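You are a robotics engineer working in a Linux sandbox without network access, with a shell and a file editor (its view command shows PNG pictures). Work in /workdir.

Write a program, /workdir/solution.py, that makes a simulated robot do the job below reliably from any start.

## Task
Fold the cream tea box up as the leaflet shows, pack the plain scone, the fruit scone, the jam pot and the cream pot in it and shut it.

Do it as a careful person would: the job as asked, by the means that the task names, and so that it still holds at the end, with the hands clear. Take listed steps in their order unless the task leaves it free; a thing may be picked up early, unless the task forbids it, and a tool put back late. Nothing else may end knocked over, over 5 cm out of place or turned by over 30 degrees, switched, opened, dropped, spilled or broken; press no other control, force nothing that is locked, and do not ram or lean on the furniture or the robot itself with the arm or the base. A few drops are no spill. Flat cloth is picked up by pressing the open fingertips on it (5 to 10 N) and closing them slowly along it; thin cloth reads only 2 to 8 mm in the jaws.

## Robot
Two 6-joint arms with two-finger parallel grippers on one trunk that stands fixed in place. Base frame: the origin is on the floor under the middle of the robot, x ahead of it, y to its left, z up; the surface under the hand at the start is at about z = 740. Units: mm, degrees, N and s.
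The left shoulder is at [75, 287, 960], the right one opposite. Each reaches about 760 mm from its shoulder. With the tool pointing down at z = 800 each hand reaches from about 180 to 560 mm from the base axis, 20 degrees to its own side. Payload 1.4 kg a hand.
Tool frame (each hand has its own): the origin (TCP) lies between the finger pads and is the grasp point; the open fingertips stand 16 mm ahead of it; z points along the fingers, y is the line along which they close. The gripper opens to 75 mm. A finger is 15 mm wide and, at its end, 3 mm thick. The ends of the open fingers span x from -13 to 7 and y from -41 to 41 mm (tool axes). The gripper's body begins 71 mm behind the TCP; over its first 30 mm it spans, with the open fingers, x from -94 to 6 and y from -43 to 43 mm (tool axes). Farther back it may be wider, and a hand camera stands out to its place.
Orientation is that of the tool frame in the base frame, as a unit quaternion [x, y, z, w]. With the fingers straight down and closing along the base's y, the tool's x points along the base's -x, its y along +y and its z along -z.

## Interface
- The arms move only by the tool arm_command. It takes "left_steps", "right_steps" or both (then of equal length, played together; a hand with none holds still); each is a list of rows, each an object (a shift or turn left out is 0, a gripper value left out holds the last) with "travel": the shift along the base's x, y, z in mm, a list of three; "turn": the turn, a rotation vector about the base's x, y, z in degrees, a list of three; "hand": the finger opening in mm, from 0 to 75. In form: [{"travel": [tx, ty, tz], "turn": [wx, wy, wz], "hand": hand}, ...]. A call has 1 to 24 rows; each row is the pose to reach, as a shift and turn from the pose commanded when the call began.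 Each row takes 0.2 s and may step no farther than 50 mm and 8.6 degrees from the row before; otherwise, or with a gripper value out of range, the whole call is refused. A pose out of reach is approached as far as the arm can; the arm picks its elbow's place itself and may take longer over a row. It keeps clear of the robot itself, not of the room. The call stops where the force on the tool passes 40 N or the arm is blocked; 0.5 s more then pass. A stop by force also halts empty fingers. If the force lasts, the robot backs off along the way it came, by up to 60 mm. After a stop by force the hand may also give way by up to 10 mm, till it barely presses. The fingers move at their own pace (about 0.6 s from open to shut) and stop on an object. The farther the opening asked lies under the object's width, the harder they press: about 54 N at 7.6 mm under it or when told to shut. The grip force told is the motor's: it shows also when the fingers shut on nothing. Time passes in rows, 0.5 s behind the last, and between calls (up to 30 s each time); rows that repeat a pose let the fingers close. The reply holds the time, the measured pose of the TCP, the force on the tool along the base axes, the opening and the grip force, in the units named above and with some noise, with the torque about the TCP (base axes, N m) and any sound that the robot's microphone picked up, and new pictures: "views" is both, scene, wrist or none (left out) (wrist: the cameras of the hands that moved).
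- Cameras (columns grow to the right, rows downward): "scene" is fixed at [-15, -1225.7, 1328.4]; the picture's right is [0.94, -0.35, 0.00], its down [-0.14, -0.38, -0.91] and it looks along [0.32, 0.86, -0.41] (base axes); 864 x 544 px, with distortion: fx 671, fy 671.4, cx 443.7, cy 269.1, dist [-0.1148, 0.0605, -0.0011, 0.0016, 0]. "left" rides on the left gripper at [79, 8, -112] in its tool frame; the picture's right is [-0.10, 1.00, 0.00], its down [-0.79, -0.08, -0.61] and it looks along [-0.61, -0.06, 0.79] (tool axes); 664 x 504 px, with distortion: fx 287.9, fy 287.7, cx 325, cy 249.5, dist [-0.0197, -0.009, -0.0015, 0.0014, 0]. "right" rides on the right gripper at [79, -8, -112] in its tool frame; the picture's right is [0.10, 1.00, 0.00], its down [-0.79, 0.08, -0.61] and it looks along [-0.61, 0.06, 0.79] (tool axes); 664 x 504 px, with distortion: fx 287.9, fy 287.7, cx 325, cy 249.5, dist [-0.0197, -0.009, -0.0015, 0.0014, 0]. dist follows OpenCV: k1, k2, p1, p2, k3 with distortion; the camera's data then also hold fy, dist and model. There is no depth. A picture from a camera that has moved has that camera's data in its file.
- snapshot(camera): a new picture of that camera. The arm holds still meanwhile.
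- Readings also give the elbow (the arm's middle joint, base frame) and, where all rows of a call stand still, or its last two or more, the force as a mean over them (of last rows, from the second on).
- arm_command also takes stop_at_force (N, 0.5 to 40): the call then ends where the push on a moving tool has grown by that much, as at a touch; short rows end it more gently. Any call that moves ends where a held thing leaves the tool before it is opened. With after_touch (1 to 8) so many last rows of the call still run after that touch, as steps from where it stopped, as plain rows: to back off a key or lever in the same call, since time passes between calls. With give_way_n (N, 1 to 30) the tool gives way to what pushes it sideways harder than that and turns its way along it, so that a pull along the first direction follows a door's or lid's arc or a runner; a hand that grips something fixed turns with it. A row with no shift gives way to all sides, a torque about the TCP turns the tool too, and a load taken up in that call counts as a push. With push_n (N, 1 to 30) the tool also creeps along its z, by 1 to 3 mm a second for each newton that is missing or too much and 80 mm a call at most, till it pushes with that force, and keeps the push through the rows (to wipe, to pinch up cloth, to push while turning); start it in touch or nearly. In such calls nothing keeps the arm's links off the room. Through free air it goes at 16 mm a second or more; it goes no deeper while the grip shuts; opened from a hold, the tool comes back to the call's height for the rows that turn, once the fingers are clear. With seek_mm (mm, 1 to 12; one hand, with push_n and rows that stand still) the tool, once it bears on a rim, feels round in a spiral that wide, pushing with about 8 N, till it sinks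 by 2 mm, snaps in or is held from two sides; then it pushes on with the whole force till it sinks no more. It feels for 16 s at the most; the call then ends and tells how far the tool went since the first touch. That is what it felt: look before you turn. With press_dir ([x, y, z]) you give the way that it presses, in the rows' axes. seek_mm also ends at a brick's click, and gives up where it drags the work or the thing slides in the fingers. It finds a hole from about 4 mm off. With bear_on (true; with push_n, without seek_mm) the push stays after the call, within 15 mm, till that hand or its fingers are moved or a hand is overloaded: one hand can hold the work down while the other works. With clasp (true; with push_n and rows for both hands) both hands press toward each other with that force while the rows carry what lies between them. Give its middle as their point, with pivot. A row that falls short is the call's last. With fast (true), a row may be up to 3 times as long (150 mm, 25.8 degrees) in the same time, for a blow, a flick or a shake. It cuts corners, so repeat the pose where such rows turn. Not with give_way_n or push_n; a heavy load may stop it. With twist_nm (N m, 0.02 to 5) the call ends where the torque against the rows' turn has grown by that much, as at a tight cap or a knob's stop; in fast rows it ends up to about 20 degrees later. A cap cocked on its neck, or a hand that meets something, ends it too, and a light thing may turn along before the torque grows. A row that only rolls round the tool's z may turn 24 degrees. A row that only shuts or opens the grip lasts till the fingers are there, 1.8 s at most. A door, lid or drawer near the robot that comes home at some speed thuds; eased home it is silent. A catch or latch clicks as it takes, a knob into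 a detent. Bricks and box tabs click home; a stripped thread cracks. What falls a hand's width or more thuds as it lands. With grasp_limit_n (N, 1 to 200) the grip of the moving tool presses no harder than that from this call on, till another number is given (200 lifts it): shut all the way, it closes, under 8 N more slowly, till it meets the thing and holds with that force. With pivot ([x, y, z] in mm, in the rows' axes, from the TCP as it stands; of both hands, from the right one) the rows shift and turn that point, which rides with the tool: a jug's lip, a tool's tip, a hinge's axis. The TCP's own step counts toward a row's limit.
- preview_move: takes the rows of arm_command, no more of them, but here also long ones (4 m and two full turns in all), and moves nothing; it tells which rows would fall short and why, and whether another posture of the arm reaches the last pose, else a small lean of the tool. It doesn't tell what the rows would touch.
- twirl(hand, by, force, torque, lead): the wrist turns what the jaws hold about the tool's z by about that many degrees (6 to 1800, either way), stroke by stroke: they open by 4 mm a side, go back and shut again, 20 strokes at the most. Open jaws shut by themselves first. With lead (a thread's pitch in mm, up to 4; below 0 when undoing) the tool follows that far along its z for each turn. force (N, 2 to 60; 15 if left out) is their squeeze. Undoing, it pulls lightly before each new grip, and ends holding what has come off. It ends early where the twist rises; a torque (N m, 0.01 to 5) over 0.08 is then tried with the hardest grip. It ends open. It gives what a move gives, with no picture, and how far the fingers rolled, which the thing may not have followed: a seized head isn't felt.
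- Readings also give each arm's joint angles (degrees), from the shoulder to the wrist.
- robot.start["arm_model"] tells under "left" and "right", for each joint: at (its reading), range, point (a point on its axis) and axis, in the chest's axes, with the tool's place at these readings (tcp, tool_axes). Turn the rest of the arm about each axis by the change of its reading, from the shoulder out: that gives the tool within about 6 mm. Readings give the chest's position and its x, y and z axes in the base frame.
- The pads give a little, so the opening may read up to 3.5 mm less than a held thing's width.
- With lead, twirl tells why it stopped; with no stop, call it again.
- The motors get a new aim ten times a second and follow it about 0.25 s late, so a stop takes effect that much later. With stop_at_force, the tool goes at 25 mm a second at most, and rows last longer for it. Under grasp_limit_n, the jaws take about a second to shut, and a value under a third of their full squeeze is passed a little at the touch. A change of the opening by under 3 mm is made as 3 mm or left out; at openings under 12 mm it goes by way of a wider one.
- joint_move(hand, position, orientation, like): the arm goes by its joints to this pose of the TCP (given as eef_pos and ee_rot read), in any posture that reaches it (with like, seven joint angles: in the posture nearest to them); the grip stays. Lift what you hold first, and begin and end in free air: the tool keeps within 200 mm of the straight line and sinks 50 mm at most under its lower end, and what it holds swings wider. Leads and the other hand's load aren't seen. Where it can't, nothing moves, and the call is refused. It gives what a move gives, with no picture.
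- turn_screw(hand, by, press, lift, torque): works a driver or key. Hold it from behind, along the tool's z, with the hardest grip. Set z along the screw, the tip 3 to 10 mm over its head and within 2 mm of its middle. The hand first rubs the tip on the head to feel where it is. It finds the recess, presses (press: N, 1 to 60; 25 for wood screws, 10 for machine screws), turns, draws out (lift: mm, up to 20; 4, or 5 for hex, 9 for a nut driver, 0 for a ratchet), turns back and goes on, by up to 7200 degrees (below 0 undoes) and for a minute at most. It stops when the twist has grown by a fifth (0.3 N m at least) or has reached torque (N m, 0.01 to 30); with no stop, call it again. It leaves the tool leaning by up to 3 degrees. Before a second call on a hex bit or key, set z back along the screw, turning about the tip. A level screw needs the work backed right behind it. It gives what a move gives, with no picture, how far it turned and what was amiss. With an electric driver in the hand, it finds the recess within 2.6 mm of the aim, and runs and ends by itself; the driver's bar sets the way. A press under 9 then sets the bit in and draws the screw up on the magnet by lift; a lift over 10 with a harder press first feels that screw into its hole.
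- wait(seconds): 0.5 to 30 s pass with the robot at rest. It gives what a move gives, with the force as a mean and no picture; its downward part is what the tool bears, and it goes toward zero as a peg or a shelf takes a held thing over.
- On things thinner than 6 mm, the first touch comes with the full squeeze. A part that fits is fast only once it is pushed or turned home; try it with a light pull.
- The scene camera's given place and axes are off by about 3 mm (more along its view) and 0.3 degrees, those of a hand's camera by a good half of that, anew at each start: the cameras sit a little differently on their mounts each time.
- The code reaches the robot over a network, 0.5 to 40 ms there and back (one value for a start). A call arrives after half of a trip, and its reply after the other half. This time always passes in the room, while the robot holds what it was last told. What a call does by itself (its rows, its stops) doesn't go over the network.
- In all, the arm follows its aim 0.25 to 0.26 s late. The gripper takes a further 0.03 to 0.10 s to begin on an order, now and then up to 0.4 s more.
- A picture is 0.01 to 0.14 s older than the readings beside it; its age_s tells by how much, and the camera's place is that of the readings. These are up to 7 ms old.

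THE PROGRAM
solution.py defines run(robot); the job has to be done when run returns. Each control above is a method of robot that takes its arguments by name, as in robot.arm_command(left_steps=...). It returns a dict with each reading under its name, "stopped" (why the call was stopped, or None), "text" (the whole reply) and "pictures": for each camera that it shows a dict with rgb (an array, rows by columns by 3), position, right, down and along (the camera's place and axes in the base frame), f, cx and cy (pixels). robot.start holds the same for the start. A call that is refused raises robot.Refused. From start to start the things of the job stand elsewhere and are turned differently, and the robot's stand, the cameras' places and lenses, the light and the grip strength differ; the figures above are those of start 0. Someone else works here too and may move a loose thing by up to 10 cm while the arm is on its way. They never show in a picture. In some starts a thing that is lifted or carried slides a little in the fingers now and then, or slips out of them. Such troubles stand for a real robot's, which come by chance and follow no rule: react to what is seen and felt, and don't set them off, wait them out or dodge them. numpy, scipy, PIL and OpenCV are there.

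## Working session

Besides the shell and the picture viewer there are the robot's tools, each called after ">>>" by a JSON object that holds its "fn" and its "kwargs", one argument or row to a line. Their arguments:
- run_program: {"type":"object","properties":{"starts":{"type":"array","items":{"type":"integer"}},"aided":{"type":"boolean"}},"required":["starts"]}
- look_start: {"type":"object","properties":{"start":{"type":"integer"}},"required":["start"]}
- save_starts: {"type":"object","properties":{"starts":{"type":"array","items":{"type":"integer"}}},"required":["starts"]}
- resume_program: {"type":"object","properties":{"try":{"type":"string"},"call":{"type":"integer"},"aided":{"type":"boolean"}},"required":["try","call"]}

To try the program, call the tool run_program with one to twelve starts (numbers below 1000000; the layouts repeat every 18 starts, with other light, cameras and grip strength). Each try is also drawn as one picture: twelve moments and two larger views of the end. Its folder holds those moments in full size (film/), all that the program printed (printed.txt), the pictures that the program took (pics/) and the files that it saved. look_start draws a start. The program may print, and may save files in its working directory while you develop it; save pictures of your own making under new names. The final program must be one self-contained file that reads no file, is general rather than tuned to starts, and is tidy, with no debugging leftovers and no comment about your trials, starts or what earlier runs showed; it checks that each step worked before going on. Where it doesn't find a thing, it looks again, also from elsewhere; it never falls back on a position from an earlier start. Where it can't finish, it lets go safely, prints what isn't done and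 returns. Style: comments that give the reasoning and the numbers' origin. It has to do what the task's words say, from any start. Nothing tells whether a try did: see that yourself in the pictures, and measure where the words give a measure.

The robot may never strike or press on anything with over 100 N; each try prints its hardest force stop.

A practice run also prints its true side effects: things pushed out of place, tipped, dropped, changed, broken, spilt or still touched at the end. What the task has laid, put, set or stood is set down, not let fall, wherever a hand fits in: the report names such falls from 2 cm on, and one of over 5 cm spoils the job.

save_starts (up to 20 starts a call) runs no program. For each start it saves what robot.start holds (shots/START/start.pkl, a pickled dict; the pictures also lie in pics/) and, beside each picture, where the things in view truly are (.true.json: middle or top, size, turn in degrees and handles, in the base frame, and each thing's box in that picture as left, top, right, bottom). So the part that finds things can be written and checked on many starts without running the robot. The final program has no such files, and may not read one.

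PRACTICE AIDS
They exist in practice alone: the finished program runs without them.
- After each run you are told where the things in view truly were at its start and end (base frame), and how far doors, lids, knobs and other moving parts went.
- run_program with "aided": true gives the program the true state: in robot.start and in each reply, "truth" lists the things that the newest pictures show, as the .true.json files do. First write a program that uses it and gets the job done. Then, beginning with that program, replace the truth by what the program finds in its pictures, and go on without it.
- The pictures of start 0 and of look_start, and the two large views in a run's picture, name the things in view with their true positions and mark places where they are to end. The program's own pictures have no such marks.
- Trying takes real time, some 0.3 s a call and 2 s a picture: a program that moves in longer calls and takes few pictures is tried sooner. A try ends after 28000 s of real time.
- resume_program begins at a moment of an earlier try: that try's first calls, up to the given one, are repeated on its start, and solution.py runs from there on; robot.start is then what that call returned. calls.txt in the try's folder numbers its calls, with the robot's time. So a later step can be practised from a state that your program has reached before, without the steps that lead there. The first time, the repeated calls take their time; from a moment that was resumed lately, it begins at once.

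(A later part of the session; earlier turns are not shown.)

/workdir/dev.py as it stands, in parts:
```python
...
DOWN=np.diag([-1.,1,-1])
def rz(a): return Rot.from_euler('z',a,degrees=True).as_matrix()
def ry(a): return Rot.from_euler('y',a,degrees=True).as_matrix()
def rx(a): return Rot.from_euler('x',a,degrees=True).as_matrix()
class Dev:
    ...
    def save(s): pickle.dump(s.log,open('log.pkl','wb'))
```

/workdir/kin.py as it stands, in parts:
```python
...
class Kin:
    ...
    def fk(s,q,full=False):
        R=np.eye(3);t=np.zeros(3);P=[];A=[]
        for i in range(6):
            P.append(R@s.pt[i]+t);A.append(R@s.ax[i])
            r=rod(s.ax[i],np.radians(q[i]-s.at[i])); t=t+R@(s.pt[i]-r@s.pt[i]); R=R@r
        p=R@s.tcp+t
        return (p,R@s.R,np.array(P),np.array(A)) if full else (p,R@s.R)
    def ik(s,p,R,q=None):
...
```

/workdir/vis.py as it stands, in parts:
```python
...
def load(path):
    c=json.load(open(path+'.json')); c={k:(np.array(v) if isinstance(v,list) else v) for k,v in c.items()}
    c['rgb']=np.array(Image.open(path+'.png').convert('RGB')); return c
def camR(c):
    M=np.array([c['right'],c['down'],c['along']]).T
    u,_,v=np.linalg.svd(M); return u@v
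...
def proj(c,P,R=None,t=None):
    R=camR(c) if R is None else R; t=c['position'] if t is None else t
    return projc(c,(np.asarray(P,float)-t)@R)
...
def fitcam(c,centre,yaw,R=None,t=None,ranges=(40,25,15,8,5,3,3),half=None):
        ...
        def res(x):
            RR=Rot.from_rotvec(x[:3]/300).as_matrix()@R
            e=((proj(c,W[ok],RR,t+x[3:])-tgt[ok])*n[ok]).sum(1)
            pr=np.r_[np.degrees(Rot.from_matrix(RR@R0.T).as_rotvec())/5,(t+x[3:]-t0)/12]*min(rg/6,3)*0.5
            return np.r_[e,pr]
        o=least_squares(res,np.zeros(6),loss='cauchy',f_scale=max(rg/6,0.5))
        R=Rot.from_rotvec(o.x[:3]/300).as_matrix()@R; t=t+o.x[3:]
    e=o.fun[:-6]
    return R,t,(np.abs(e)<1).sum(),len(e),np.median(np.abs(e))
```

>>> {"fn": "run_program", "kwargs": {
  "starts": [0]
}}

```text
start 0: the program ran to its end; ended at 12 s after 6 calls; force stops 0; side effects: none; picture: runs/004_start0/film.png
truly, at the start (base frame, mm): cream tea box middle [443.0, 8.0, 741.0], turned 176.0 degrees; plain scone middle [447.0, 347.0, 760.0], turned 157.0 degrees; cream tea box inside top [442.0, 6.0, 743.0], turned 176.0 degrees; fruit scone middle [530.0, 312.0, 760.0], turned -163.0 degrees; jam pot middle [465.0, -460.0, 760.0], turned 110.0 degrees; cream pot middle [380.0, -490.0, 759.0], turned 110.0 degrees; cream tea box right back ear middle [330.0, -95.0, 741.0], turned to 0.0 degrees (shut 90.0, open 0.0); cream tea box right lid wing middle [333.0, -205.0, 741.0], turned to 0.0 degrees (shut 90.0, open 0.0); cream tea box right front ear middle [344.0, 127.0, 741.0], turned to -0.0 degrees (shut 90.0, open 0.0); cream tea box right side middle [337.0, 15.0, 741.0], turned to 0.0 degrees (shut 90.0, open 0.0); cream tea box lid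 middle [429.0, -208.0, 741.0], turned to 0.0 degrees (shut 90.0, open 0.0); cream tea box back wall middle [436.0, -103.0, 741.0], turned to -0.0 degrees (shut 90.0, open 0.0); cream tea box front wall middle [450.0, 118.0, 741.0], turned to -0.0 degrees (shut 90.0, open 0.0); cream tea box wall top middle [451.0, 143.0, 741.0], turned to 0.0 degrees (shut 90.0, open 0.0); cream tea box lid flap middle [423.0, -309.0, 741.0], turned to 0.0 degrees (shut 90.0, open 0.0); cream tea box inner wall middle [453.0, 168.0, 741.0], turned to 0.0 degrees (shut 90.0, open 0.0)
truly, at the end (base frame, mm): cream tea box middle [443.0, 8.0, 741.0], turned 176.0 degrees; plain scone middle [447.0, 347.0, 760.0], turned 157.0 degrees; cream tea box inside top [442.0, 6.0, 743.0], turned 176.0 degrees; fruit scone middle [530.0, 312.0, 760.0], turned -163.0 degrees; jam pot middle [465.0, -460.0, 760.0], turned 110.0 degrees; cream pot middle [380.0, -490.0, 759.0], turned 110.0 degrees; cream tea box right back ear middle [330.0, -95.0, 741.0], turned to 0.0 degrees (shut 90.0, open 0.0); cream tea box right side middle [337.0, 15.0, 741.0], turned to 0.0 degrees (shut 90.0, open 0.0); cream tea box back wall middle [436.0, -103.0, 741.0], turned to -0.0 degrees (shut 90.0, open 0.0); cream tea box right front ear middle [344.0, 127.0, 741.0], turned to -0.0 degrees (shut 90.0, open 0.0); cream tea box right lid wing middle [333.0, -205.0, 741.0], turned to 0.0 degrees (shut 90.0, open 0.0); cream tea box front wall middle [450.0, 118.0, 741.0], turned to -0.0 degrees (shut 90.0, open 0.0); cream tea box lid middle [429.0, -208.0, 741.0], turned to 0.0 degrees (shut 90.0, open 0.0); cream tea box wall top middle [451.0, 143.0, 741.0], turned to 0.0 degrees (shut 90.0, open 0.0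); cream tea box inner wall middle [453.0, 168.0, 741.0], turned to 0.0 degrees (shut 90.0, open 0.0); cream tea box left back ear middle [541.0, -109.0, 741.0], turned to 0.0 degrees (shut 90.0, open 0.0)
truly, parts that move: cream tea box right back ear turns from 90 (shut) to 0 (open) degrees: 0 at the start, 0 to 0 on the way, 0 at the end; cream tea box right lid wing turns from 90 (shut) to 0 (open) degrees: 0 at the start, 0 to 0 on the way, 0 at the end; cream tea box right front ear turns from 90 (shut) to 0 (open) degrees: -0 at the start, -0 to -0 on the way, -0 at the end; cream tea box right side turns from 90 (shut) to 0 (open) degrees: 0 at the start, 0 to 0 on the way, 0 at the end; cream tea box lid turns from 90 (shut) to 0 (open) degrees: 0 at the start, 0 to 0 on the way, 0 at the end; cream tea box back wall turns from 90 (shut) to 0 (open) degrees: -0 at the start, -0 to -0 on the way, -0 at the end; cream tea box front wall turns from 90 (shut) to 0 (open) degrees: -0 at the start, -0 to -0 on the way, -0 at the end; cream tea box wall top turns from 90 (shut) to 0 (open) degrees: 0 at the start, 0 to 0 on the way, 0 at the end
{'stopped': None, 'text': 'left hand would fall short: row 1, 2 (row 1: the arm would meet the other arm; short by 381.0 mm and 0.0 degrees; no clear posture reaches the last pose from here; it does with the tool turned by [0.0, -21.0, 21.0] degrees about the base axes)', 'left hand would fall short': 'row 1, 2 (row 1: the arm would meet the other arm; short by 381.0 mm and 0.0 degrees; no clear posture reaches the last pose from here; it does with the tool turned by [0.0, -21.0, 21.0] degrees about the base axes)', 'pictures': {}}
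```

```bash
cd /workdir; ls runs/004_start0/pics | grep png | tr '\n' ' '; cat > sheet.py <<'E'
import sys,glob
from PIL import Image, ImageDraw
# usage: sheet.py out cols width file[:x0,y0,x1,y1] ...
out,cols,w=sys.argv[1],int(sys.argv[2]),int(sys.argv[3]); ims=[]
for a in sys.argv[4:]:
    f,_,c=a.partition(':')
    for g in sorted(glob.glob(f)):
        im=Image.open(g).convert('RGB')
        if c: im=im.crop(tuple(map(int,c.split(','))))
        im=im.resize((w,int(im.height*w/im.width)),Image.LANCZOS); ImageDraw.Draw(im).text((3,3),g.split('/')[-1][:-4],fill=(0,255,0)); ims.append(im)
h=max(i.height for i in ims); S=Image.new('RGB',(cols*w,h*((len(ims)+cols-1)//cols)))
for i,im in enumerate(ims): S.paste(im,((i%cols)*w,(i//cols)*h))
S.save(out)
E
python3 sheet.py /tmp/a.png 2 664 'runs/004_start0/pics/00[1-9]_left.png'
```

```text
000_left.png 000_right.png 000_scene.png 002_left.png 002_right.png 002_scene.png 003_left.png 003_right.png 003_scene.png 004_left.png 004_right.png 004_scene.png 005_left.png 005_right.png 005_scene.png 
```

View /tmp/a.png

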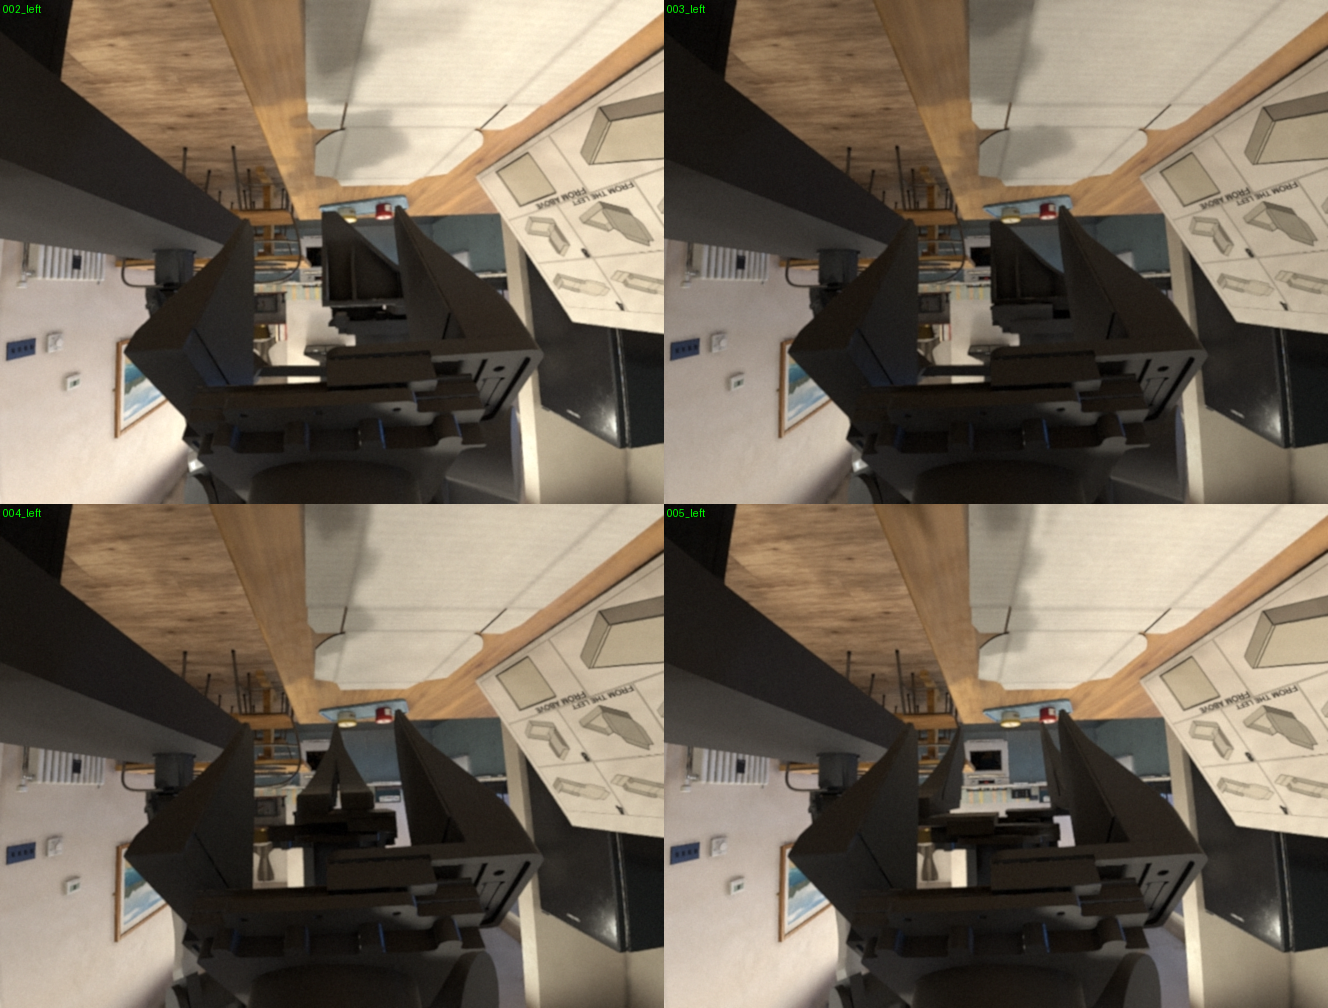

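```bash
cd /workdir; python3 - <<'E'
from vis import *
import pickle
log=pickle.load(open('runs/004_start0/log.pkl','rb'))
ims=[]
for i,plane in ((2,'xz'),(3,'yz')):
    r=log[i]['reply']; c=r['pictures']['left']
    p=np.array(r['right_eef_pos']); R=Rot.from_quat(r['right_ee_rot']).as_matrix()
    A,Z=np.meshgrid(np.arange(-110,60,.25),np.arange(-130,40,.25))
    P=np.stack([A,0*A,Z],-1) if plane=='xz' else np.stack([0*A,A+25,Z],-1)
    uv=proj(c,P@R.T+p).astype(np.float32)
    im=cv2.remap(c['rgb'],uv[...,0],uv[...,1],cv2.INTER_CUBIC); im=(255*(im/255.)**0.5).astype(np.uint8)
    for k in range(0,681,80): cv2.line(im,(k,0),(k,679),(0,0,255),1); cv2.line(im,(0,k),(679,k),(0,0,255),1)
    ims.append(im)
Image.fromarray(np.hstack(ims)).save('/tmp/a.png')
E
```

```text
(no output)
```

View /tmp/a.png

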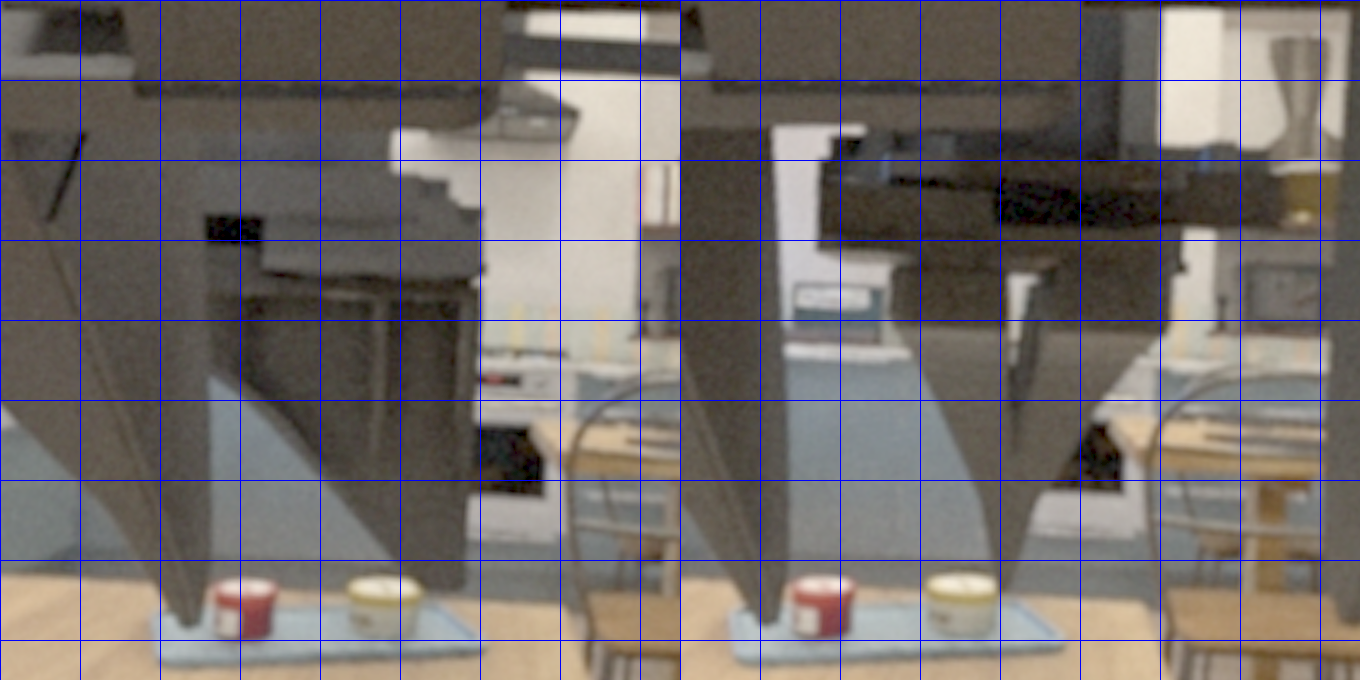

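```bash
cd /workdir; sed -i 's/    return R,t,(np.abs(e)<1).sum(),len(e),np.median(np.abs(e))/    fitcam.last=(W[ok],tgt[ok],n[ok],e)\n    return R,t,(np.abs(e)<1).sum(),len(e),np.median(np.abs(e))/' vis.py
cat > /tmp/t3.py <<'E'
import sys,pickle,os; sys.path.insert(0,'/workdir')
from vis import *
from kin import *
np.set_printoptions(suppress=True,linewidth=200,precision=2)
F=pickle.load(open('/tmp/fits.pkl','rb'))
for run,s,cen,yaw in (('003_start0',0,(443,8),-3.6),('003_start1',1,(393,63),-4.0)):
  st=pickle.load(open(f'/workdir/shots/{s}/start.pkl','rb'))
  log=pickle.load(open(f'/workdir/runs/{run}/log.pkl','rb'))
  for h in('left','right'):
    k=Kin(st,h); D=[]; prev=None
    for i,l in enumerate(log):
      r=l['reply']; q=np.array(r[h+'_joint angles'])[J]
      if (run,i,h) in F and F[run,i,h][2]>100:
        c=r['pictures'][h]; R,t,a=F[run,i,h]; R,t,*_=fitcam(c,cen,yaw,R,t,(3,3)); W,tg,n,e=fitcam.last; g=np.abs(e)<1.2
        p=np.array(r[h+'_eef_pos']); Rt=Rot.from_quat(r[h+'_ee_rot']).as_matrix()
        pf,Rf,P,A=k.fk(q,True)
        D.append(dict(c=c,W=W[g],tg=tg[g],n=n[g],q=q,P=P,A=A,p=p,Rt=Rt,sg=np.sign(q-prev),R=R,t=t,Rc=camR(c)))
      prev=q
    def pose(x,d,use):
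        P,A=d['P'],d['A']; dq=np.radians(x[:6]).copy()
        com=[(P[1]+P[2])/2,(P[2]+P[3])/2,P[3],P[4],d['p']+d['Rt']@[-44,0,-90]]; ms=[1.2,1.0,.4,.4,.7]; link=[1,2,3,4,5]
        tau=np.array([sum(m*np.cross(c-P[j],[0,0,-9.81e-3])@A[j] for c,m,l in zip(com,ms,link) if l>=j) for j in range(6)])
        if 'sag' in use: dq[1:5]+=np.radians(x[6:10])*tau[1:5]*0.1
        if 'back' in use: dq+=np.radians(x[10:16])*d['sg']*0.3
        c=d['c']; w=dq@A; dR=Rot.from_rotvec(w).as_matrix()
        dp=(dq[:,None]*np.cross(A,d['p']-P)).sum(0)
        if 'base' in use: dp=dp+x[16:19]
        if 'tool' in use: dp=dp+d['Rt']@x[19:22]
        if 'len' in use: dp=dp+x[22]*(P[2]-P[1])/264+x[23]*(P[3]-P[2])/250
        Rc=dR@d['Rc']
        if 'cam' in use: Rc=Rc@Rot.from_rotvec(np.radians(x[24:27])*0.1).as_matrix()
        return Rc,d['p']+dp+dR@(c['position']-d['p'])
    for use in (['tool','cam'],['tool','cam','sag'],['tool','cam','base'],['tool','cam','base','sag'],['tool','cam','base','sag','back'],['tool','cam','base','sag','back','len']):
        def res(x):
            out=[]
            for d in D:
                R,t=pose(x,d,use); out.append(((proj(d['c'],d['W'],R,t)-d['tg'])*d['n']).sum(1))
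            return np.r_[np.concatenate(out),x*0.7]
        o=least_squares(res,np.zeros(27))
        E=[]
        for d in D:
            R,t=pose(o.x,d,use); loc=d['Rc'].T@(d['p']-d['c']['position']); E.append(R@loc+t-(d['R']@loc+d['t']))
        print(run,h,use,'rms px',round(np.sqrt((o.fun**2).mean()),2),'tcp rms',np.std(E,0))
        if len(use) in(2,4,6): print('     dq',o.x[:6],'sag',o.x[6:10],'back',o.x[10:16]*.3,'base',o.x[16:19],'tool',o.x[19:22],'len',o.x[22:24],'cam',o.x[24:]*.1)
E
python3 /tmp/t3.py
```

```text
003_start0 left ['tool', 'cam'] rms px 2.43 tcp rms [1.8  1.59 1.55]
     dq [ 0.18  1.16 -0.77 -0.39 -0.34  5.13] sag [ 0. -0.  0.  0.] back [ 0.  0.  0. -0.  0. -0.] base [-0.  0.  0.] tool [ 3.04  1.58 -4.54] len [0. 0.] cam [-0.48  0.11  0.09]
003_start0 left ['tool', 'cam', 'sag'] rms px 2.08 tcp rms [1.51 1.39 1.33]
003_start0 left ['tool', 'cam', 'base'] rms px 2.21 tcp rms [1.97 1.57 1.37]
003_start0 left ['tool', 'cam', 'base', 'sag'] rms px 1.82 tcp rms [1.46 1.42 1.17]
     dq [-0.24  0.79 -2.36 -0.66 -0.3   4.57] sag [ 0.23  1.73 11.85  1.19] back [ 0.  0.  0. -0.  0. -0.] base [-7.68  3.35  0.75] tool [0.57 1.51 0.89] len [0. 0.] cam [-0.17  0.09 -0.  ]
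003_start0 left ['tool', 'cam', 'base', 'sag', 'back'] rms px 1.69 tcp rms [1.33 1.33 1.2 ]
003_start0 left ['tool', 'cam', 'base', 'sag', 'back', 'len'] rms px 1.67 tcp rms [1.31 1.34 1.26]
     dq [-0.2   1.78 -2.57 -0.72 -0.23  4.71] sag [-0.27  1.07 11.66  1.89] back [-0.12 -0.05 -0.07 -0.02 -0.1  -0.04] base [-8.9   4.93  0.49] tool [0.63 1.67 1.17] len [ 1.52 -1.52] cam [-0.15  0.06  0.09]
003_start0 right ['tool', 'cam'] rms px 2.46 tcp rms [2.26 3.51 2.01]
     dq [ 0.46  1.93 -1.86  1.24  1.04 -4.62] sag [-0.  0.  0. -0.] back [-0.  0.  0.  0.  0.  0.] base [0. 0. 0.] tool [ 0.42  0.46 -0.43] len [0. 0.] cam [-0.19  0.09 -0.22]
003_start0 right ['tool', 'cam', 'sag'] rms px 1.52 tcp rms [2.16 2.58 1.84]
003_start0 right ['tool', 'cam', 'base'] rms px 1.35 tcp rms [2.64 2.2  1.64]
003_start0 right ['tool', 'cam', 'base', 'sag'] rms px 1.12 tcp rms [2.4  1.93 1.67]
     dq [ 0.73 -0.32 -0.18  0.99  1.28 -4.45] sag [0.51 0.86 8.73 3.98] back [ 0. -0. -0. -0. -0.  0.] base [8.8  1.24 1.2 ] tool [0.67 0.5  4.8 ] len [0. 0.] cam [-0.41  0.18 -0.09]
003_start0 right ['tool', 'cam', 'base', 'sag', 'back'] rms px 1.09 tcp rms [2.34 1.95 1.68]
003_start0 right ['tool', 'cam', 'base', 'sag', 'back', 'len'] rms px 1.04 tcp rms [2.08 1.95 1.69]
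     dq [ 0.66  1.13 -0.73  0.77  1.27 -4.39] sag [-0.3   0.7   7.6   2.25] back [-0.02  0.02  0.   -0.1  -0.01 -0.07] base [9.23 2.04 4.08] tool [0.1  0.19 3.54] len [-3.46 -2.72] cam [-0.35  0.22 -0.18]
003_start1 left ['tool', 'cam'] rms px 1.46 tcp rms [1.42 1.72 1.  ]
     dq [-0.57  1.03  0.47 -1.45 -1.76  3.06] sag [-0. -0. -0.  0.] back [ 0. -0. -0.  0.  0.  0.] base [ 0. -0.  0.] tool [ 1.05  0.3  -6.69] len [-0. -0.] cam [-0.14 -0.08  0.11]
003_start1 left ['tool', 'cam', 'sag'] rms px 1.1 tcp rms [1.54 1.09 0.67]
003_start1 left ['tool', 'cam', 'base'] rms px 1.3 tcp rms [1.39 1.36 0.92]
003_start1 left ['tool', 'cam', 'base', 'sag'] rms px 0.97 tcp rms [1.57 0.95 0.9 ]
     dq [-0.75 -0.05 -0.7  -1.89 -2.12  2.83] sag [ 0.32  3.11  8.62 10.84] back [ 0.  0.  0.  0. -0.  0.] base [-2.67  3.59  2.86] tool [-0.17 -2.42  0.47] len [ 0. -0.] cam [0.01 0.39 0.43]
003_start1 left ['tool', 'cam', 'base', 'sag', 'back'] rms px 0.91 tcp rms [1.52 1.08 0.86]
003_start1 left ['tool', 'cam', 'base', 'sag', 'back', 'len'] rms px 0.83 tcp rms [1.52 1.23 0.96]
     dq [-0.87 -0.63 -1.61 -2.88 -2.13  2.68] sag [0.61 7.63 4.66 7.86] back [ 0.04  0.09  0.07 -0.01 -0.03 -0.05] base [-3.92  3.35  8.99] tool [-1.44 -2.63  0.13] len [-2.45  3.76] cam [0.18 0.44 0.46]
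003_start1 right ['tool', 'cam'] rms px 1.67 tcp rms [3.25 1.85 1.49]
     dq [-0.44  1.02 -0.08 -1.12 -1.58 -2.45] sag [ 0.  0. -0.  0.] back [ 0.  0.  0.  0. -0.  0.] base [-0. -0.  0.] tool [ 0.4   0.62 -3.8 ] len [-0. -0.] cam [-0.03 -0.07 -0.17]
003_start1 right ['tool', 'cam', 'sag'] rms px 1.34 tcp rms [3.34 1.25 1.4 ]
003_start1 right ['tool', 'cam', 'base'] rms px 1.58 tcp rms [3.01 1.65 1.36]
003_start1 right ['tool', 'cam', 'base', 'sag'] rms px 1.25 tcp rms [3.18 1.31 1.29]
     dq [-0.16 -1.23  0.66 -1.99 -1.73 -2.25] sag [ 0.85  1.46 11.71 15.52] back [-0.  0.  0.  0.  0.  0.] base [ 2.21 -2.95  3.79] tool [-0.47  1.27  4.54] len [-0.  0.] cam [-0.01 -0.29 -0.23]
003_start1 right ['tool', 'cam', 'base', 'sag', 'back'] rms px 1.23 tcp rms [3.17 1.32 1.29]
003_start1 right ['tool', 'cam', 'base', 'sag', 'back', 'len'] rms px 1.21 tcp rms [3.12 1.47 1.25]
     dq [-0.22 -2.76  1.67 -2.13 -1.71 -2.24] sag [ 1.67  1.41  9.93 13.17] back [-0.01 -0.02 -0.04 -0.03 -0.03  0.07] base [ 1.39 -3.29  3.71] tool [-0.02  1.64  4.62] len [0.75 4.31] cam [-0.06 -0.3  -0.28]
```

```bash
cd /workdir; cat > dev2.py <<'E'
import numpy as np, pickle, math, re
from scipy.spatial.transform import Rotation as Rot
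from kin import Kin,J
from dev import DOWN,rx,ry,rz
np.set_printoptions(suppress=True,linewidth=200,precision=1)
CAL0={'left':dict(dq=[-0.24,0.79,-2.36,-0.66,-0.3,4.57],sag=[0.23,1.73,11.85,1.19],base=[-7.68,3.35,0.75],tool=[0.57,1.51,0.89]),
      'right':dict(dq=[0.73,-0.32,-0.18,0.99,1.28,-4.45],sag=[0.51,0.86,8.73,3.98],base=[8.8,1.24,1.2],tool=[0.67,0.5,4.8])}
SHORT={'right side':'RS','left side':'LS','right front ear':'RFE','left front ear':'LFE','right back ear':'RBE','left back ear':'LBE','front wall':'FW','wall top':'WT','inner wall':'IW','back wall':'BW','lid':'LID','lid flap':'FL','right lid wing':'RW','left lid wing':'LW'}
class Arm:
    def __init__(s,start,h,cal):
        s.h=h; s.k=Kin(start,h); s.cal=cal; s.read(start); s.cp,s.cR=s.p.copy(),s.R.copy()
    def read(s,r):
        h=s.h; s.p=np.array(r[h+'_eef_pos']); s.R=Rot.from_quat(r[h+'_ee_rot']).as_matrix(); s.q=np.array(r[h+'_joint angles'])[J]
        s.F=np.array(r[h+'_contact_force']); s.w=r[h+'_width']
    def err(s,q):
        p,R,P,A=s.k.fk(q,True); c=s.cal; dq=np.radians(c['dq'])
        com=[(P[1]+P[2])/2,(P[2]+P[3])/2,P[3],P[4],p+R@[-44,0,-90]]; ms=[1.2,1.0,.4,.4,.7]; link=[1,2,3,4,5]
        tau=np.array([sum(m*np.cross(c_-P[j],[0,0,-9.81e-3])@A[j] for c_,m,l in zip(com,ms,link) if l>=j) for j in range(6)])
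        dq[1:5]+=np.radians(c['sag'])*tau[1:5]*0.1
        return (dq[:,None]*np.cross(A,p-P)).sum(0)+c['base']+R@c['tool'],Rot.from_rotvec(dq@A).as_matrix()
    def true(s):
        dp,dR=s.err(s.q); return s.p+dp,dR@s.R
    def aim(s):
        q,_,_=s.k.ik(s.cp,s.cR,s.q); dp,dR=s.err(q); return s.cp+dp,dR@s.cR
    def toread(s,p,R,q):
        pp,RR=p,R
        for i in range(2):
            q,e,m=s.k.ik(pp,RR,q); dp,dR=s.err(q); pp,RR=p-dp,dR.T@R
        return pp,RR,q,e,m
class Dev:
    def __init__(s,robot,cal=CAL0):
        s.r=robot; s.last=robot.start; s.log=[]; s.a={h:Arm(robot.start,h,cal[h]) for h in('left','right')}; s.T={}; s.truth(robot.start); s.setbox(); s.n=0
    def truth(s,r):
        s.fresh=set()
        for t in r.get('truth') or []: s.T[t['name']]=t; s.fresh.add(t['name'])
    def boxpose(s):
        b=s.T['cream tea box']; c=np.array(b['centre']); yaw=(b['yaw'])%360-180
        for n,sg in (('cream tea box back wall',-1),('cream tea box front wall',1)):
            if n in s.fresh:
                a=s.T[n]['axis']; y2=np.degrees(np.arctan2(sg*a[1],sg*a[0])); yaw=np.clip(y2,yaw-.5,yaw+.5)
        return np.array([c[0],c[1],740.]),yaw
    def setbox(s,c=None,yaw=None):
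        if c is None: c,yaw=s.boxpose()
        s.c=np.array(c,float); s.yaw=yaw; s.B=rz(yaw)
    def tip(s,P,R,off=(0,0,16)):
        "box-frame place of a tool point and box-frame orientation -> true TCP pose"
        Rw=s.B@R; return s.c+s.B@np.array(P,float)-Rw@np.array(off,float),Rw
    def go(s,left=None,right=None,step=30,turn=7,hold=0,tag='',**kw):
        "left/right: list of (p,R[,hand]) true TCP poses"
        W={h:([w] if isinstance(w,tuple) else w) for h,w in(('left',left),('right',right)) if w is not None}
        cur={h:s.a[h].aim() for h in W}; rows={h:[] for h in W}
        for i in range(max(len(w) for w in W.values())):
            g={h:W[h][min(i,len(W[h])-1)] for h in W}
            n=math.ceil(max([1e-3]+[max(np.linalg.norm(g[h][0]-cur[h][0])/step,np.degrees(Rot.from_matrix(g[h][1]@cur[h][1].T).magnitude())/turn) for h in W]))
            for h in W:
                p0,R0=cur[h]; rv=Rot.from_matrix(g[h][1]@R0.T).as_rotvec()
                for j in range(1,n+1): rows[h].append((p0+(g[h][0]-p0)*j/n,Rot.from_rotvec(rv*j/n).as_matrix()@R0,g[h][2] if len(g[h])>2 else None))
                cur[h]=(np.array(g[h][0],float),g[h][1])
        for h in W:
            q=s.a[h].q; out=[]; worst=(99,None)
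            for p,R,w in rows[h]:
                pp,RR,q,e,m=s.a[h].toread(p,R,q); out.append((pp,RR,w)); m=m if e<1 else -e
                if m<worst[0]: worst=(m,q)
            if worst[0]<1: print('   WARN',tag,h,'margin',round(worst[0],1),worst[1])
            rows[h]=out+[out[-1]]*hold
        N=len(next(iter(rows.values())))
        for i in range(0,N,24):
            args={}
            for h in W:
                a=s.a[h]; args[h+'_steps']=[dict(travel=(p-a.cp).tolist(),turn=np.degrees(Rot.from_matrix(R@a.cR.T).as_rotvec()).tolist(),**({} if w is None else {'hand':float(w)})) for p,R,w in rows[h][i:i+24]]
                a.cp,a.cR=rows[h][i:i+24][-1][:2]
            k=dict(kw)
            if i+24<N: k.pop('views',None)
            r=s.take(s.r.arm_command(**args,**k),W,tag)
            if r['stopped']: break
        return r
    def take(s,r,W,tag=''):
        s.last=r; s.n+=1; s.truth(r)
        for a in s.a.values(): a.read(r)
        extra=[l for l in r['text'].split('\n') if not l.startswith(('left_','right_','chest','clock','left joints','right joints'))]
        for h in W:
            a=s.a[h]
            if r['stopped'] or any(l.startswith(h+' hand out of reach') for l in extra): a.cp,a.cR=a.p.copy(),a.R.copy()
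        s.log.append(dict(reply=r,tag=tag)); line=f"{s.n} {tag} t={r['clock']}"
        for h in W:
            a=s.a[h]; p,R=a.true(); line+=f" | {h[0].upper()} tip{s.B.T@(p+R@[0,0,16]-s.c)} lag{s.B.T@(a.cp-a.p)} {np.degrees(Rot.from_matrix(a.cR@a.R.T).magnitude()):.1f}d F{s.B.T@a.F} w{a.w}"
        print(line)
        if 'cream tea box' in s.T:
            c,y=s.boxpose(); ang=' '.join(f"{v}={s.T['cream tea box '+k]['now']:.0f}"+('' if 'cream tea box '+k in s.fresh else '?') for k,v in SHORT.items() if 'cream tea box '+k in s.T and abs(s.T['cream tea box '+k]['now'])>.5)
            st=f"      box{c[:2]} z{s.T['cream tea box']['centre'][2]:.0f} {y:.1f} tilt{s.T['cream tea box']['tilt']} {ang}"
            if st!=getattr(s,'st',''): print(st)
            s.st=st
        if extra: print('     ',extra)
        return r
    def grip(s,h,w,**kw):
        return s.take(s.r.arm_command(**{h+'_steps':[{'hand':w}]},**kw),[h],'grip')
    def save(s): pickle.dump(s.log,open('log.pkl','wb'))
E
cat > solution.py <<'E'
import os,sys
def run(robot):
    sys.path.insert(0,'/workdir')
    import numpy as np
    from dev2 import Dev,DOWN,rx,ry,rz
    d=Dev(robot); d.setbox((443,8,740),-3.6); T=d.tip
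    RL=rx(-25)@ry(-15)@DOWN
    RR=rx(15)@ry(-20)@rz(90)@DOWN
    d.go(left=T((-20,50,60),RL)+(0,),right=T((-140,-60,60),RR)+(0,),views='both')
    for z in (10,5,2,-1,-4,-7):
        d.go(left=T((-20,50,z),RL),step=5,hold=2)
    d.take(robot.wait(seconds=3),['left'],'wait')
    for z in (10,5,2,0,-1):
        d.go(right=T((-136,-50,z),RR),step=5,hold=2)
    for x in (-131,-128,-125):
        d.go(right=T((x,-50,-1),RR),step=3,hold=2)
    for x,z in ((-125,3),(-124,7),(-121,12),(-112,20),(-100,25),(-92,28)):
        d.go(right=T((x,-50,z),RR),step=3,hold=2)
    d.go(right=T((-92,-50,28),RR),views='both')
    d.go(right=T((-140,-50,40),RR),step=6,views='both')
    d.take(robot.wait(seconds=5),['left'],'wait')
    d.save()
E
```

```text
(no output)
```

>>> {"fn": "run_program", "kwargs": {
  "starts": [0],
  "aided": true
}}

```text
start 0: the program ran to its end; ended at 46 s after 25 calls; force stops 0; side effects: tea carton is still touched; picture: runs/005_start0/film.png
truly, at the start (base frame, mm): cream tea box middle [443.0, 8.0, 741.0], turned 176.0 degrees; plain scone middle [447.0, 347.0, 760.0], turned 157.0 degrees; cream tea box inside top [442.0, 6.0, 743.0], turned 176.0 degrees; fruit scone middle [530.0, 312.0, 760.0], turned -163.0 degrees; jam pot middle [465.0, -460.0, 760.0], turned 110.0 degrees; cream pot middle [380.0, -490.0, 759.0], turned 110.0 degrees; cream tea box right back ear middle [330.0, -95.0, 741.0], turned to 0.0 degrees (shut 90.0, open 0.0); cream tea box right lid wing middle [333.0, -205.0, 741.0], turned to 0.0 degrees (shut 90.0, open 0.0); cream tea box right front ear middle [344.0, 127.0, 741.0], turned to -0.0 degrees (shut 90.0, open 0.0); cream tea box right side middle [337.0, 15.0, 741.0], turned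 to 0.0 degrees (shut 90.0, open 0.0); cream tea box lid middle [429.0, -208.0, 741.0], turned to 0.0 degrees (shut 90.0, open 0.0); cream tea box back wall middle [436.0, -103.0, 741.0], turned to -0.0 degrees (shut 90.0, open 0.0); cream tea box front wall middle [450.0, 118.0, 741.0], turned to -0.0 degrees (shut 90.0, open 0.0); cream tea box wall top middle [451.0, 143.0, 741.0], turned to 0.0 degrees (shut 90.0, open 0.0); cream tea box lid flap middle [423.0, -309.0, 741.0], turned to 0.0 degrees (shut 90.0, open 0.0); cream tea box inner wall middle [453.0, 168.0, 741.0], turned to 0.0 degrees (shut 90.0, open 0.0)
truly, at the end (base frame, mm): cream tea box middle [444.0, 5.0, 741.0], turned 176.0 degrees; plain scone middle [447.0, 347.0, 760.0], turned 157.0 degrees; cream tea box inside top [444.0, 3.0, 743.0], turned 176.0 degrees; fruit scone middle [530.0, 312.0, 760.0], turned -163.0 degrees; jam pot middle [465.0, -460.0, 760.0], turned 110.0 degrees; cream pot middle [380.0, -490.0, 759.0], turned 110.0 degrees; cream tea box front wall middle [451.0, 116.0, 742.0], turned to 0.0 degrees (shut 90.0, open 0.0); cream tea box wall top middle [452.0, 141.0, 742.0], turned to -0.0 degrees (shut 90.0, open 0.0); cream tea box right side middle [338.0, 12.0, 741.0], turned to 0.0 degrees (shut 90.0, open 0.0); cream tea box right back ear middle [332.0, -98.0, 742.0], turned to 0.0 degrees (shut 90.0, open 0.0); cream tea box right front ear middle [346.0, 124.0, 742.0], turned to 0.0 degrees (shut 90.0, open 0.0); cream tea box inner wall middle [454.0, 165.0, 742.0], turned to -0.0 degrees (shut 90.0, open 0.0); cream tea box left front ear middle [556.0, 111.0, 742.0], turned to 0.0 degrees (shut 90.0, open 0.0); cream tea box left side middle [549.0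, -2.0, 742.0], turned to 0.0 degrees (shut 90.0, open 0.0); cream tea box back wall middle [437.0, -105.0, 741.0], turned to 0.0 degrees (shut 90.0, open 0.0); cream tea box right lid wing middle [334.0, -207.0, 741.0], turned to 0.0 degrees (shut 90.0, open 0.0)
truly, parts that move: cream tea box right back ear turns from 90 (shut) to 0 (open) degrees: 0 at the start, 0 to 0 on the way, 0 at the end; cream tea box right lid wing turns from 90 (shut) to 0 (open) degrees: 0 at the start, 0 to 0 on the way, 0 at the end; cream tea box right front ear turns from 90 (shut) to 0 (open) degrees: -0 at the start, -0 to -0 on the way, 0 at the end; cream tea box right side turns from 90 (shut) to 0 (open) degrees: 0 at the start, 0 to 0 on the way, 0 at the end; cream tea box lid turns from 90 (shut) to 0 (open) degrees: 0 at the start, 0 to 0 on the way, 0 at the end; cream tea box back wall turns from 90 (shut) to 0 (open) degrees: -0 at the start, -0 to -0 on the way, 0 at the end; cream tea box front wall turns from 90 (shut) to 0 (open) degrees: -0 at the start, -0 to -0 on the way, 0 at the end; cream tea box wall top turns from 90 (shut) to 0 (open) degrees: 0 at the start, 0 to 0 on the way, -0 at the end
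1  t=3.2 | L tip[-21.7  51.2  60.6] lag[ 1.7 -1.1 -0.6] 0.4d F[-2.9  0.1  0. ] w0.0 | R tip[-139.4  -60.1   60.6] lag[-0.5  0.1 -0.6] 0.5d F[0.7 0.8 0.8] w0.0
      box[443.   8.] z741 -3.4 tilt0 
2  t=6.3 | L tip[-20.   50.8  10.3] lag[ 0.  -0.7 -0.3] 0.3d F[-1.   0.4  0.9] w0.0
3  t=7.4 | L tip[-20.   51.2   5.1] lag[ 0.  -1.1 -0.1] 0.3d F[-1.2  0.5  0.8] w0.0
4  t=8.6 | L tip[-20.   50.4   2.4] lag[ 0.  -0.4 -0.5] 0.3d F[-0.4 -0.2  0.4] w0.0
5  t=9.7 | L tip[-19.9  50.5   1.4] lag[-0.1 -0.5 -2.4] 0.2d F[-1.4  1.6  4.5] w0.0
6  t=10.9 | L tip[-20.7  49.3   0.4] lag[ 0.6  0.6 -4.3] 0.4d F[-1.8  2.4  9.1] w0.0
7  t=12.0 | L tip[-20.   48.   -0.1] lag[-0.2  1.9 -6.7] 1.0d F[-1.9  4.4 14.1] w0.0
      box[443.   6.] z741 -3.4 tilt0 
8 wait t=15.6 | L tip[-19.9  47.8  -0.1] lag[-0.3  2.1 -6.7] 1.1d F[-2.2  4.5 13.5] w0.0
9  t=18.7 | R tip[-136.9  -50.8    9.9] lag[0.9 0.8 0.1] 0.1d F[-1.2 -1.5  0.4] w0.0
10  t=19.9 | R tip[-136.6  -49.8    5.2] lag[ 0.6 -0.2 -0.3] 0.1d F[ 0.3  0.3 -0.2] w0.0
11  t=21.0 | R tip[-136.5  -50.1    2.2] lag[ 0.6  0.  -0.2] 0.1d F[-0.1  0.6  1.2] w0.0
12  t=22.2 | R tip[-136.4  -50.2    0.7] lag[ 0.4  0.2 -0.7] 0.1d F[-0.4  0.9  0.5] w0.0
13  t=23.3 | R tip[-137.   -50.1   -0.1] lag[ 1.   0.1 -0.9] 0.1d F[-0.3 -0.9  1.1] w0.0
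14  t=24.7 | R tip[-130.7  -49.4   -0.4] lag[-0.2 -0.6 -0.6] 0.3d F[-1.3 -1.2  0.3] w0.0
15  t=26.1 | R tip[-127.3  -49.2   -0. ] lag[-0.6 -0.8 -1. ] 0.4d F[-1.1  0.2 -0.8] w0.0
16  t=27.4 | R tip[-125.7  -50.2   -1. ] lag[ 0.6  0.2 -0. ] 0.3d F[-1.8 -0.5  0.8] w0.0
17  t=28.8 | R tip[-125.9  -49.8    1.8] lag[ 0.8 -0.2  1.2] 0.3d F[-0.6  1.7 -1.2] w0.0
18  t=30.1 | R tip[-124.8  -50.1    5.8] lag[0.7 0.1 1.2] 0.3d F[-0.4 -0.2 -0.7] w0.0
      box[444.   6.] z741 -3.4 tilt0 
19  t=31.5 | R tip[-120.7  -49.3   11.1] lag[-0.3 -0.7  0.9] 0.2d F[-1.3 -0.4 -0.5] w0.0
20  t=33.5 | R tip[-112.3  -49.9   19.2] lag[ 0.3 -0.2  0.8] 0.2d F[-0.1 -0.1 -0.9] w0.0
      box[444.   5.] z741 -3.4 tilt0 
21  t=35.4 | R tip[-99.3 -49.4  25. ] lag[-0.7 -0.7  0. ] 0.2d F[-1.3 -0.7  0.2] w0.0
22  t=37.0 | R tip[-90.6 -48.9  29.4] lag[-1.5 -1.1 -1.5] 0.3d F[-1.6 -0.9  1.1] w0.0
23  t=37.7 | R tip[-90.5 -48.9  29.4] lag[-1.6 -1.1 -1.5] 0.3d F[-1.2 -0.1  0.6] w0.0
24  t=40.1 | R tip[-139.6  -49.7   40.4] lag[-0.4 -0.2 -0.4] 0.2d F[ 1.9  2.1 -1. ] w0.0
25 wait t=45.7 | L tip[-19.5  47.1  -0.2] lag[-0.6  2.6 -6.6] 1.3d F[-2.7  5.2 13.2] w0.0
```

```bash
cd /workdir; python3 sheet.py /tmp/a.png 2 664 'runs/005_start0/pics/00[2-9]_*.png'; ls runs/005_start0/pics | grep png
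```

```text
000_left.png
000_right.png
000_scene.png
001_left.png
001_right.png
001_scene.png
029_right.png
029_scene.png
030_right.png
030_scene.pngTraceback (most recent call last):
  File "/workdir/sheet.py", line 11, in <module>
    h=max(i.height for i in ims); S=Image.new('RGB',(cols*w,h*((len(ims)+cols-1)//cols)))
ValueError: max() iterable argument is empty
```

View /tmp/a.png

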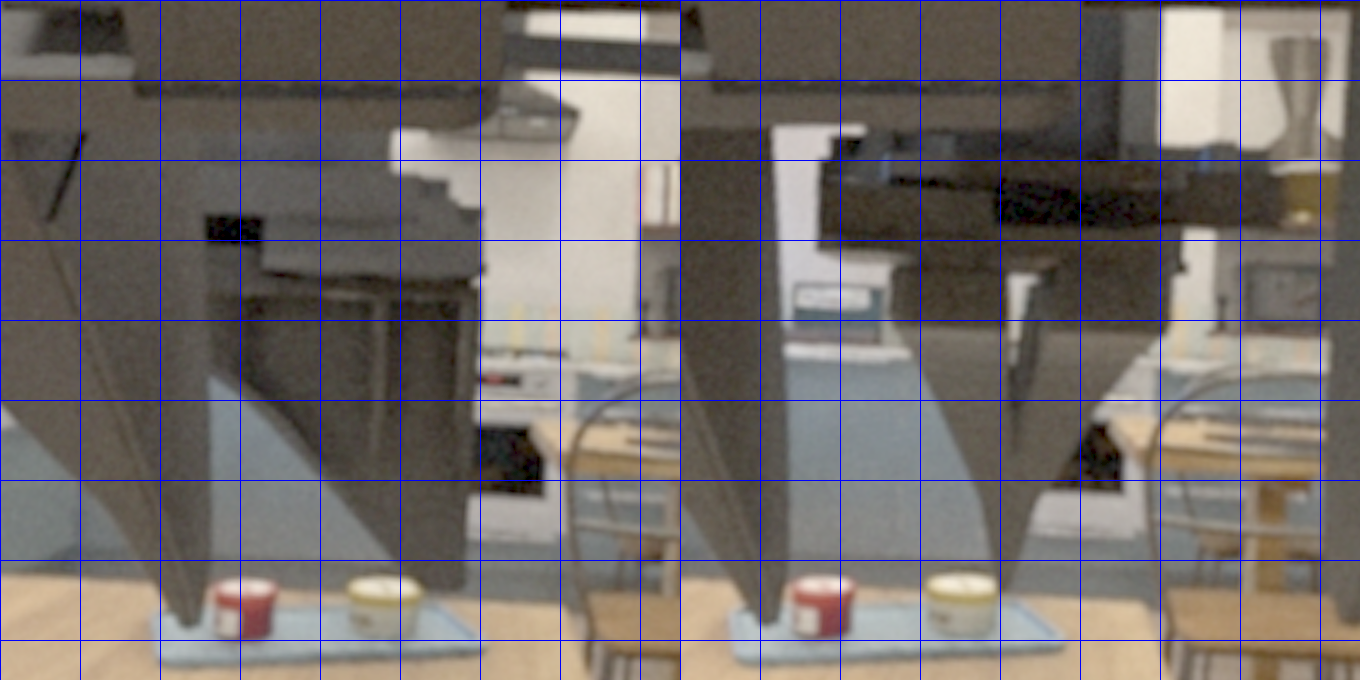

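```bash
cd /workdir; cat >> dev2.py <<'E'
def touch(d,h,P,R,off=(0,0,16),want=3,z0=8,tag='touch'):
    "lower the tip at box place P (x,y) until it presses with about `want` N; returns commanded z"
    a=d.a[h]; d.go(**{h:d.tip((P[0],P[1],z0),R,off)},hold=2,tag=tag); f0=a.F[2]; z=P[2] if len(P)>2 else 0
    for i in range(8):
        d.go(**{h:d.tip((P[0],P[1],z),R,off)},step=6,hold=2,tag=tag)
        f=a.F[2]-f0
        if f>max(3,want-1.5): break
        z-=2 if f<2 else (want-f)/1.6+.3
    return z+(f-want)/1.6
E
cat > solution.py <<'E'
import os,sys
def run(robot):
    sys.path.insert(0,'/workdir')
    import numpy as np
    from dev2 import Dev,DOWN,rx,ry,rz,touch
    d=Dev(robot); d.setbox((443,8,740),-3.6); T=d.tip
    RL=rx(-25)@ry(-15)@DOWN
    RR=rx(15)@ry(-20)@rz(90)@DOWN
    d.go(left=T((-20,50,60),RL)+(0,),right=T((-140,-60,60),RR)+(0,))
    touch(d,'left',(-20,50,-5),RL,want=12)
    z0=touch(d,'right',(-138,-50,-2),RR,want=2)
    for x in (-131,-128,-125,-122):
        d.go(right=T((x,-50,z0),RR),step=3,hold=2)
    d.go(right=T((x,-50,z0),RR),views='both')
    for x,z in ((-122,3),(-121,7),(-119,12),(-112,20),(-100,25),(-92,28)):
        d.go(right=T((x,-50,z+z0),RR),step=3,hold=2)
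    d.go(right=T((-92,-50,28+z0),RR),views='both')
    d.go(right=T((-140,-50,40),RR),step=6,views='both')
    d.take(robot.wait(seconds=5),['left'],'wait')
    d.save()
E
```

```text
(no output)
```

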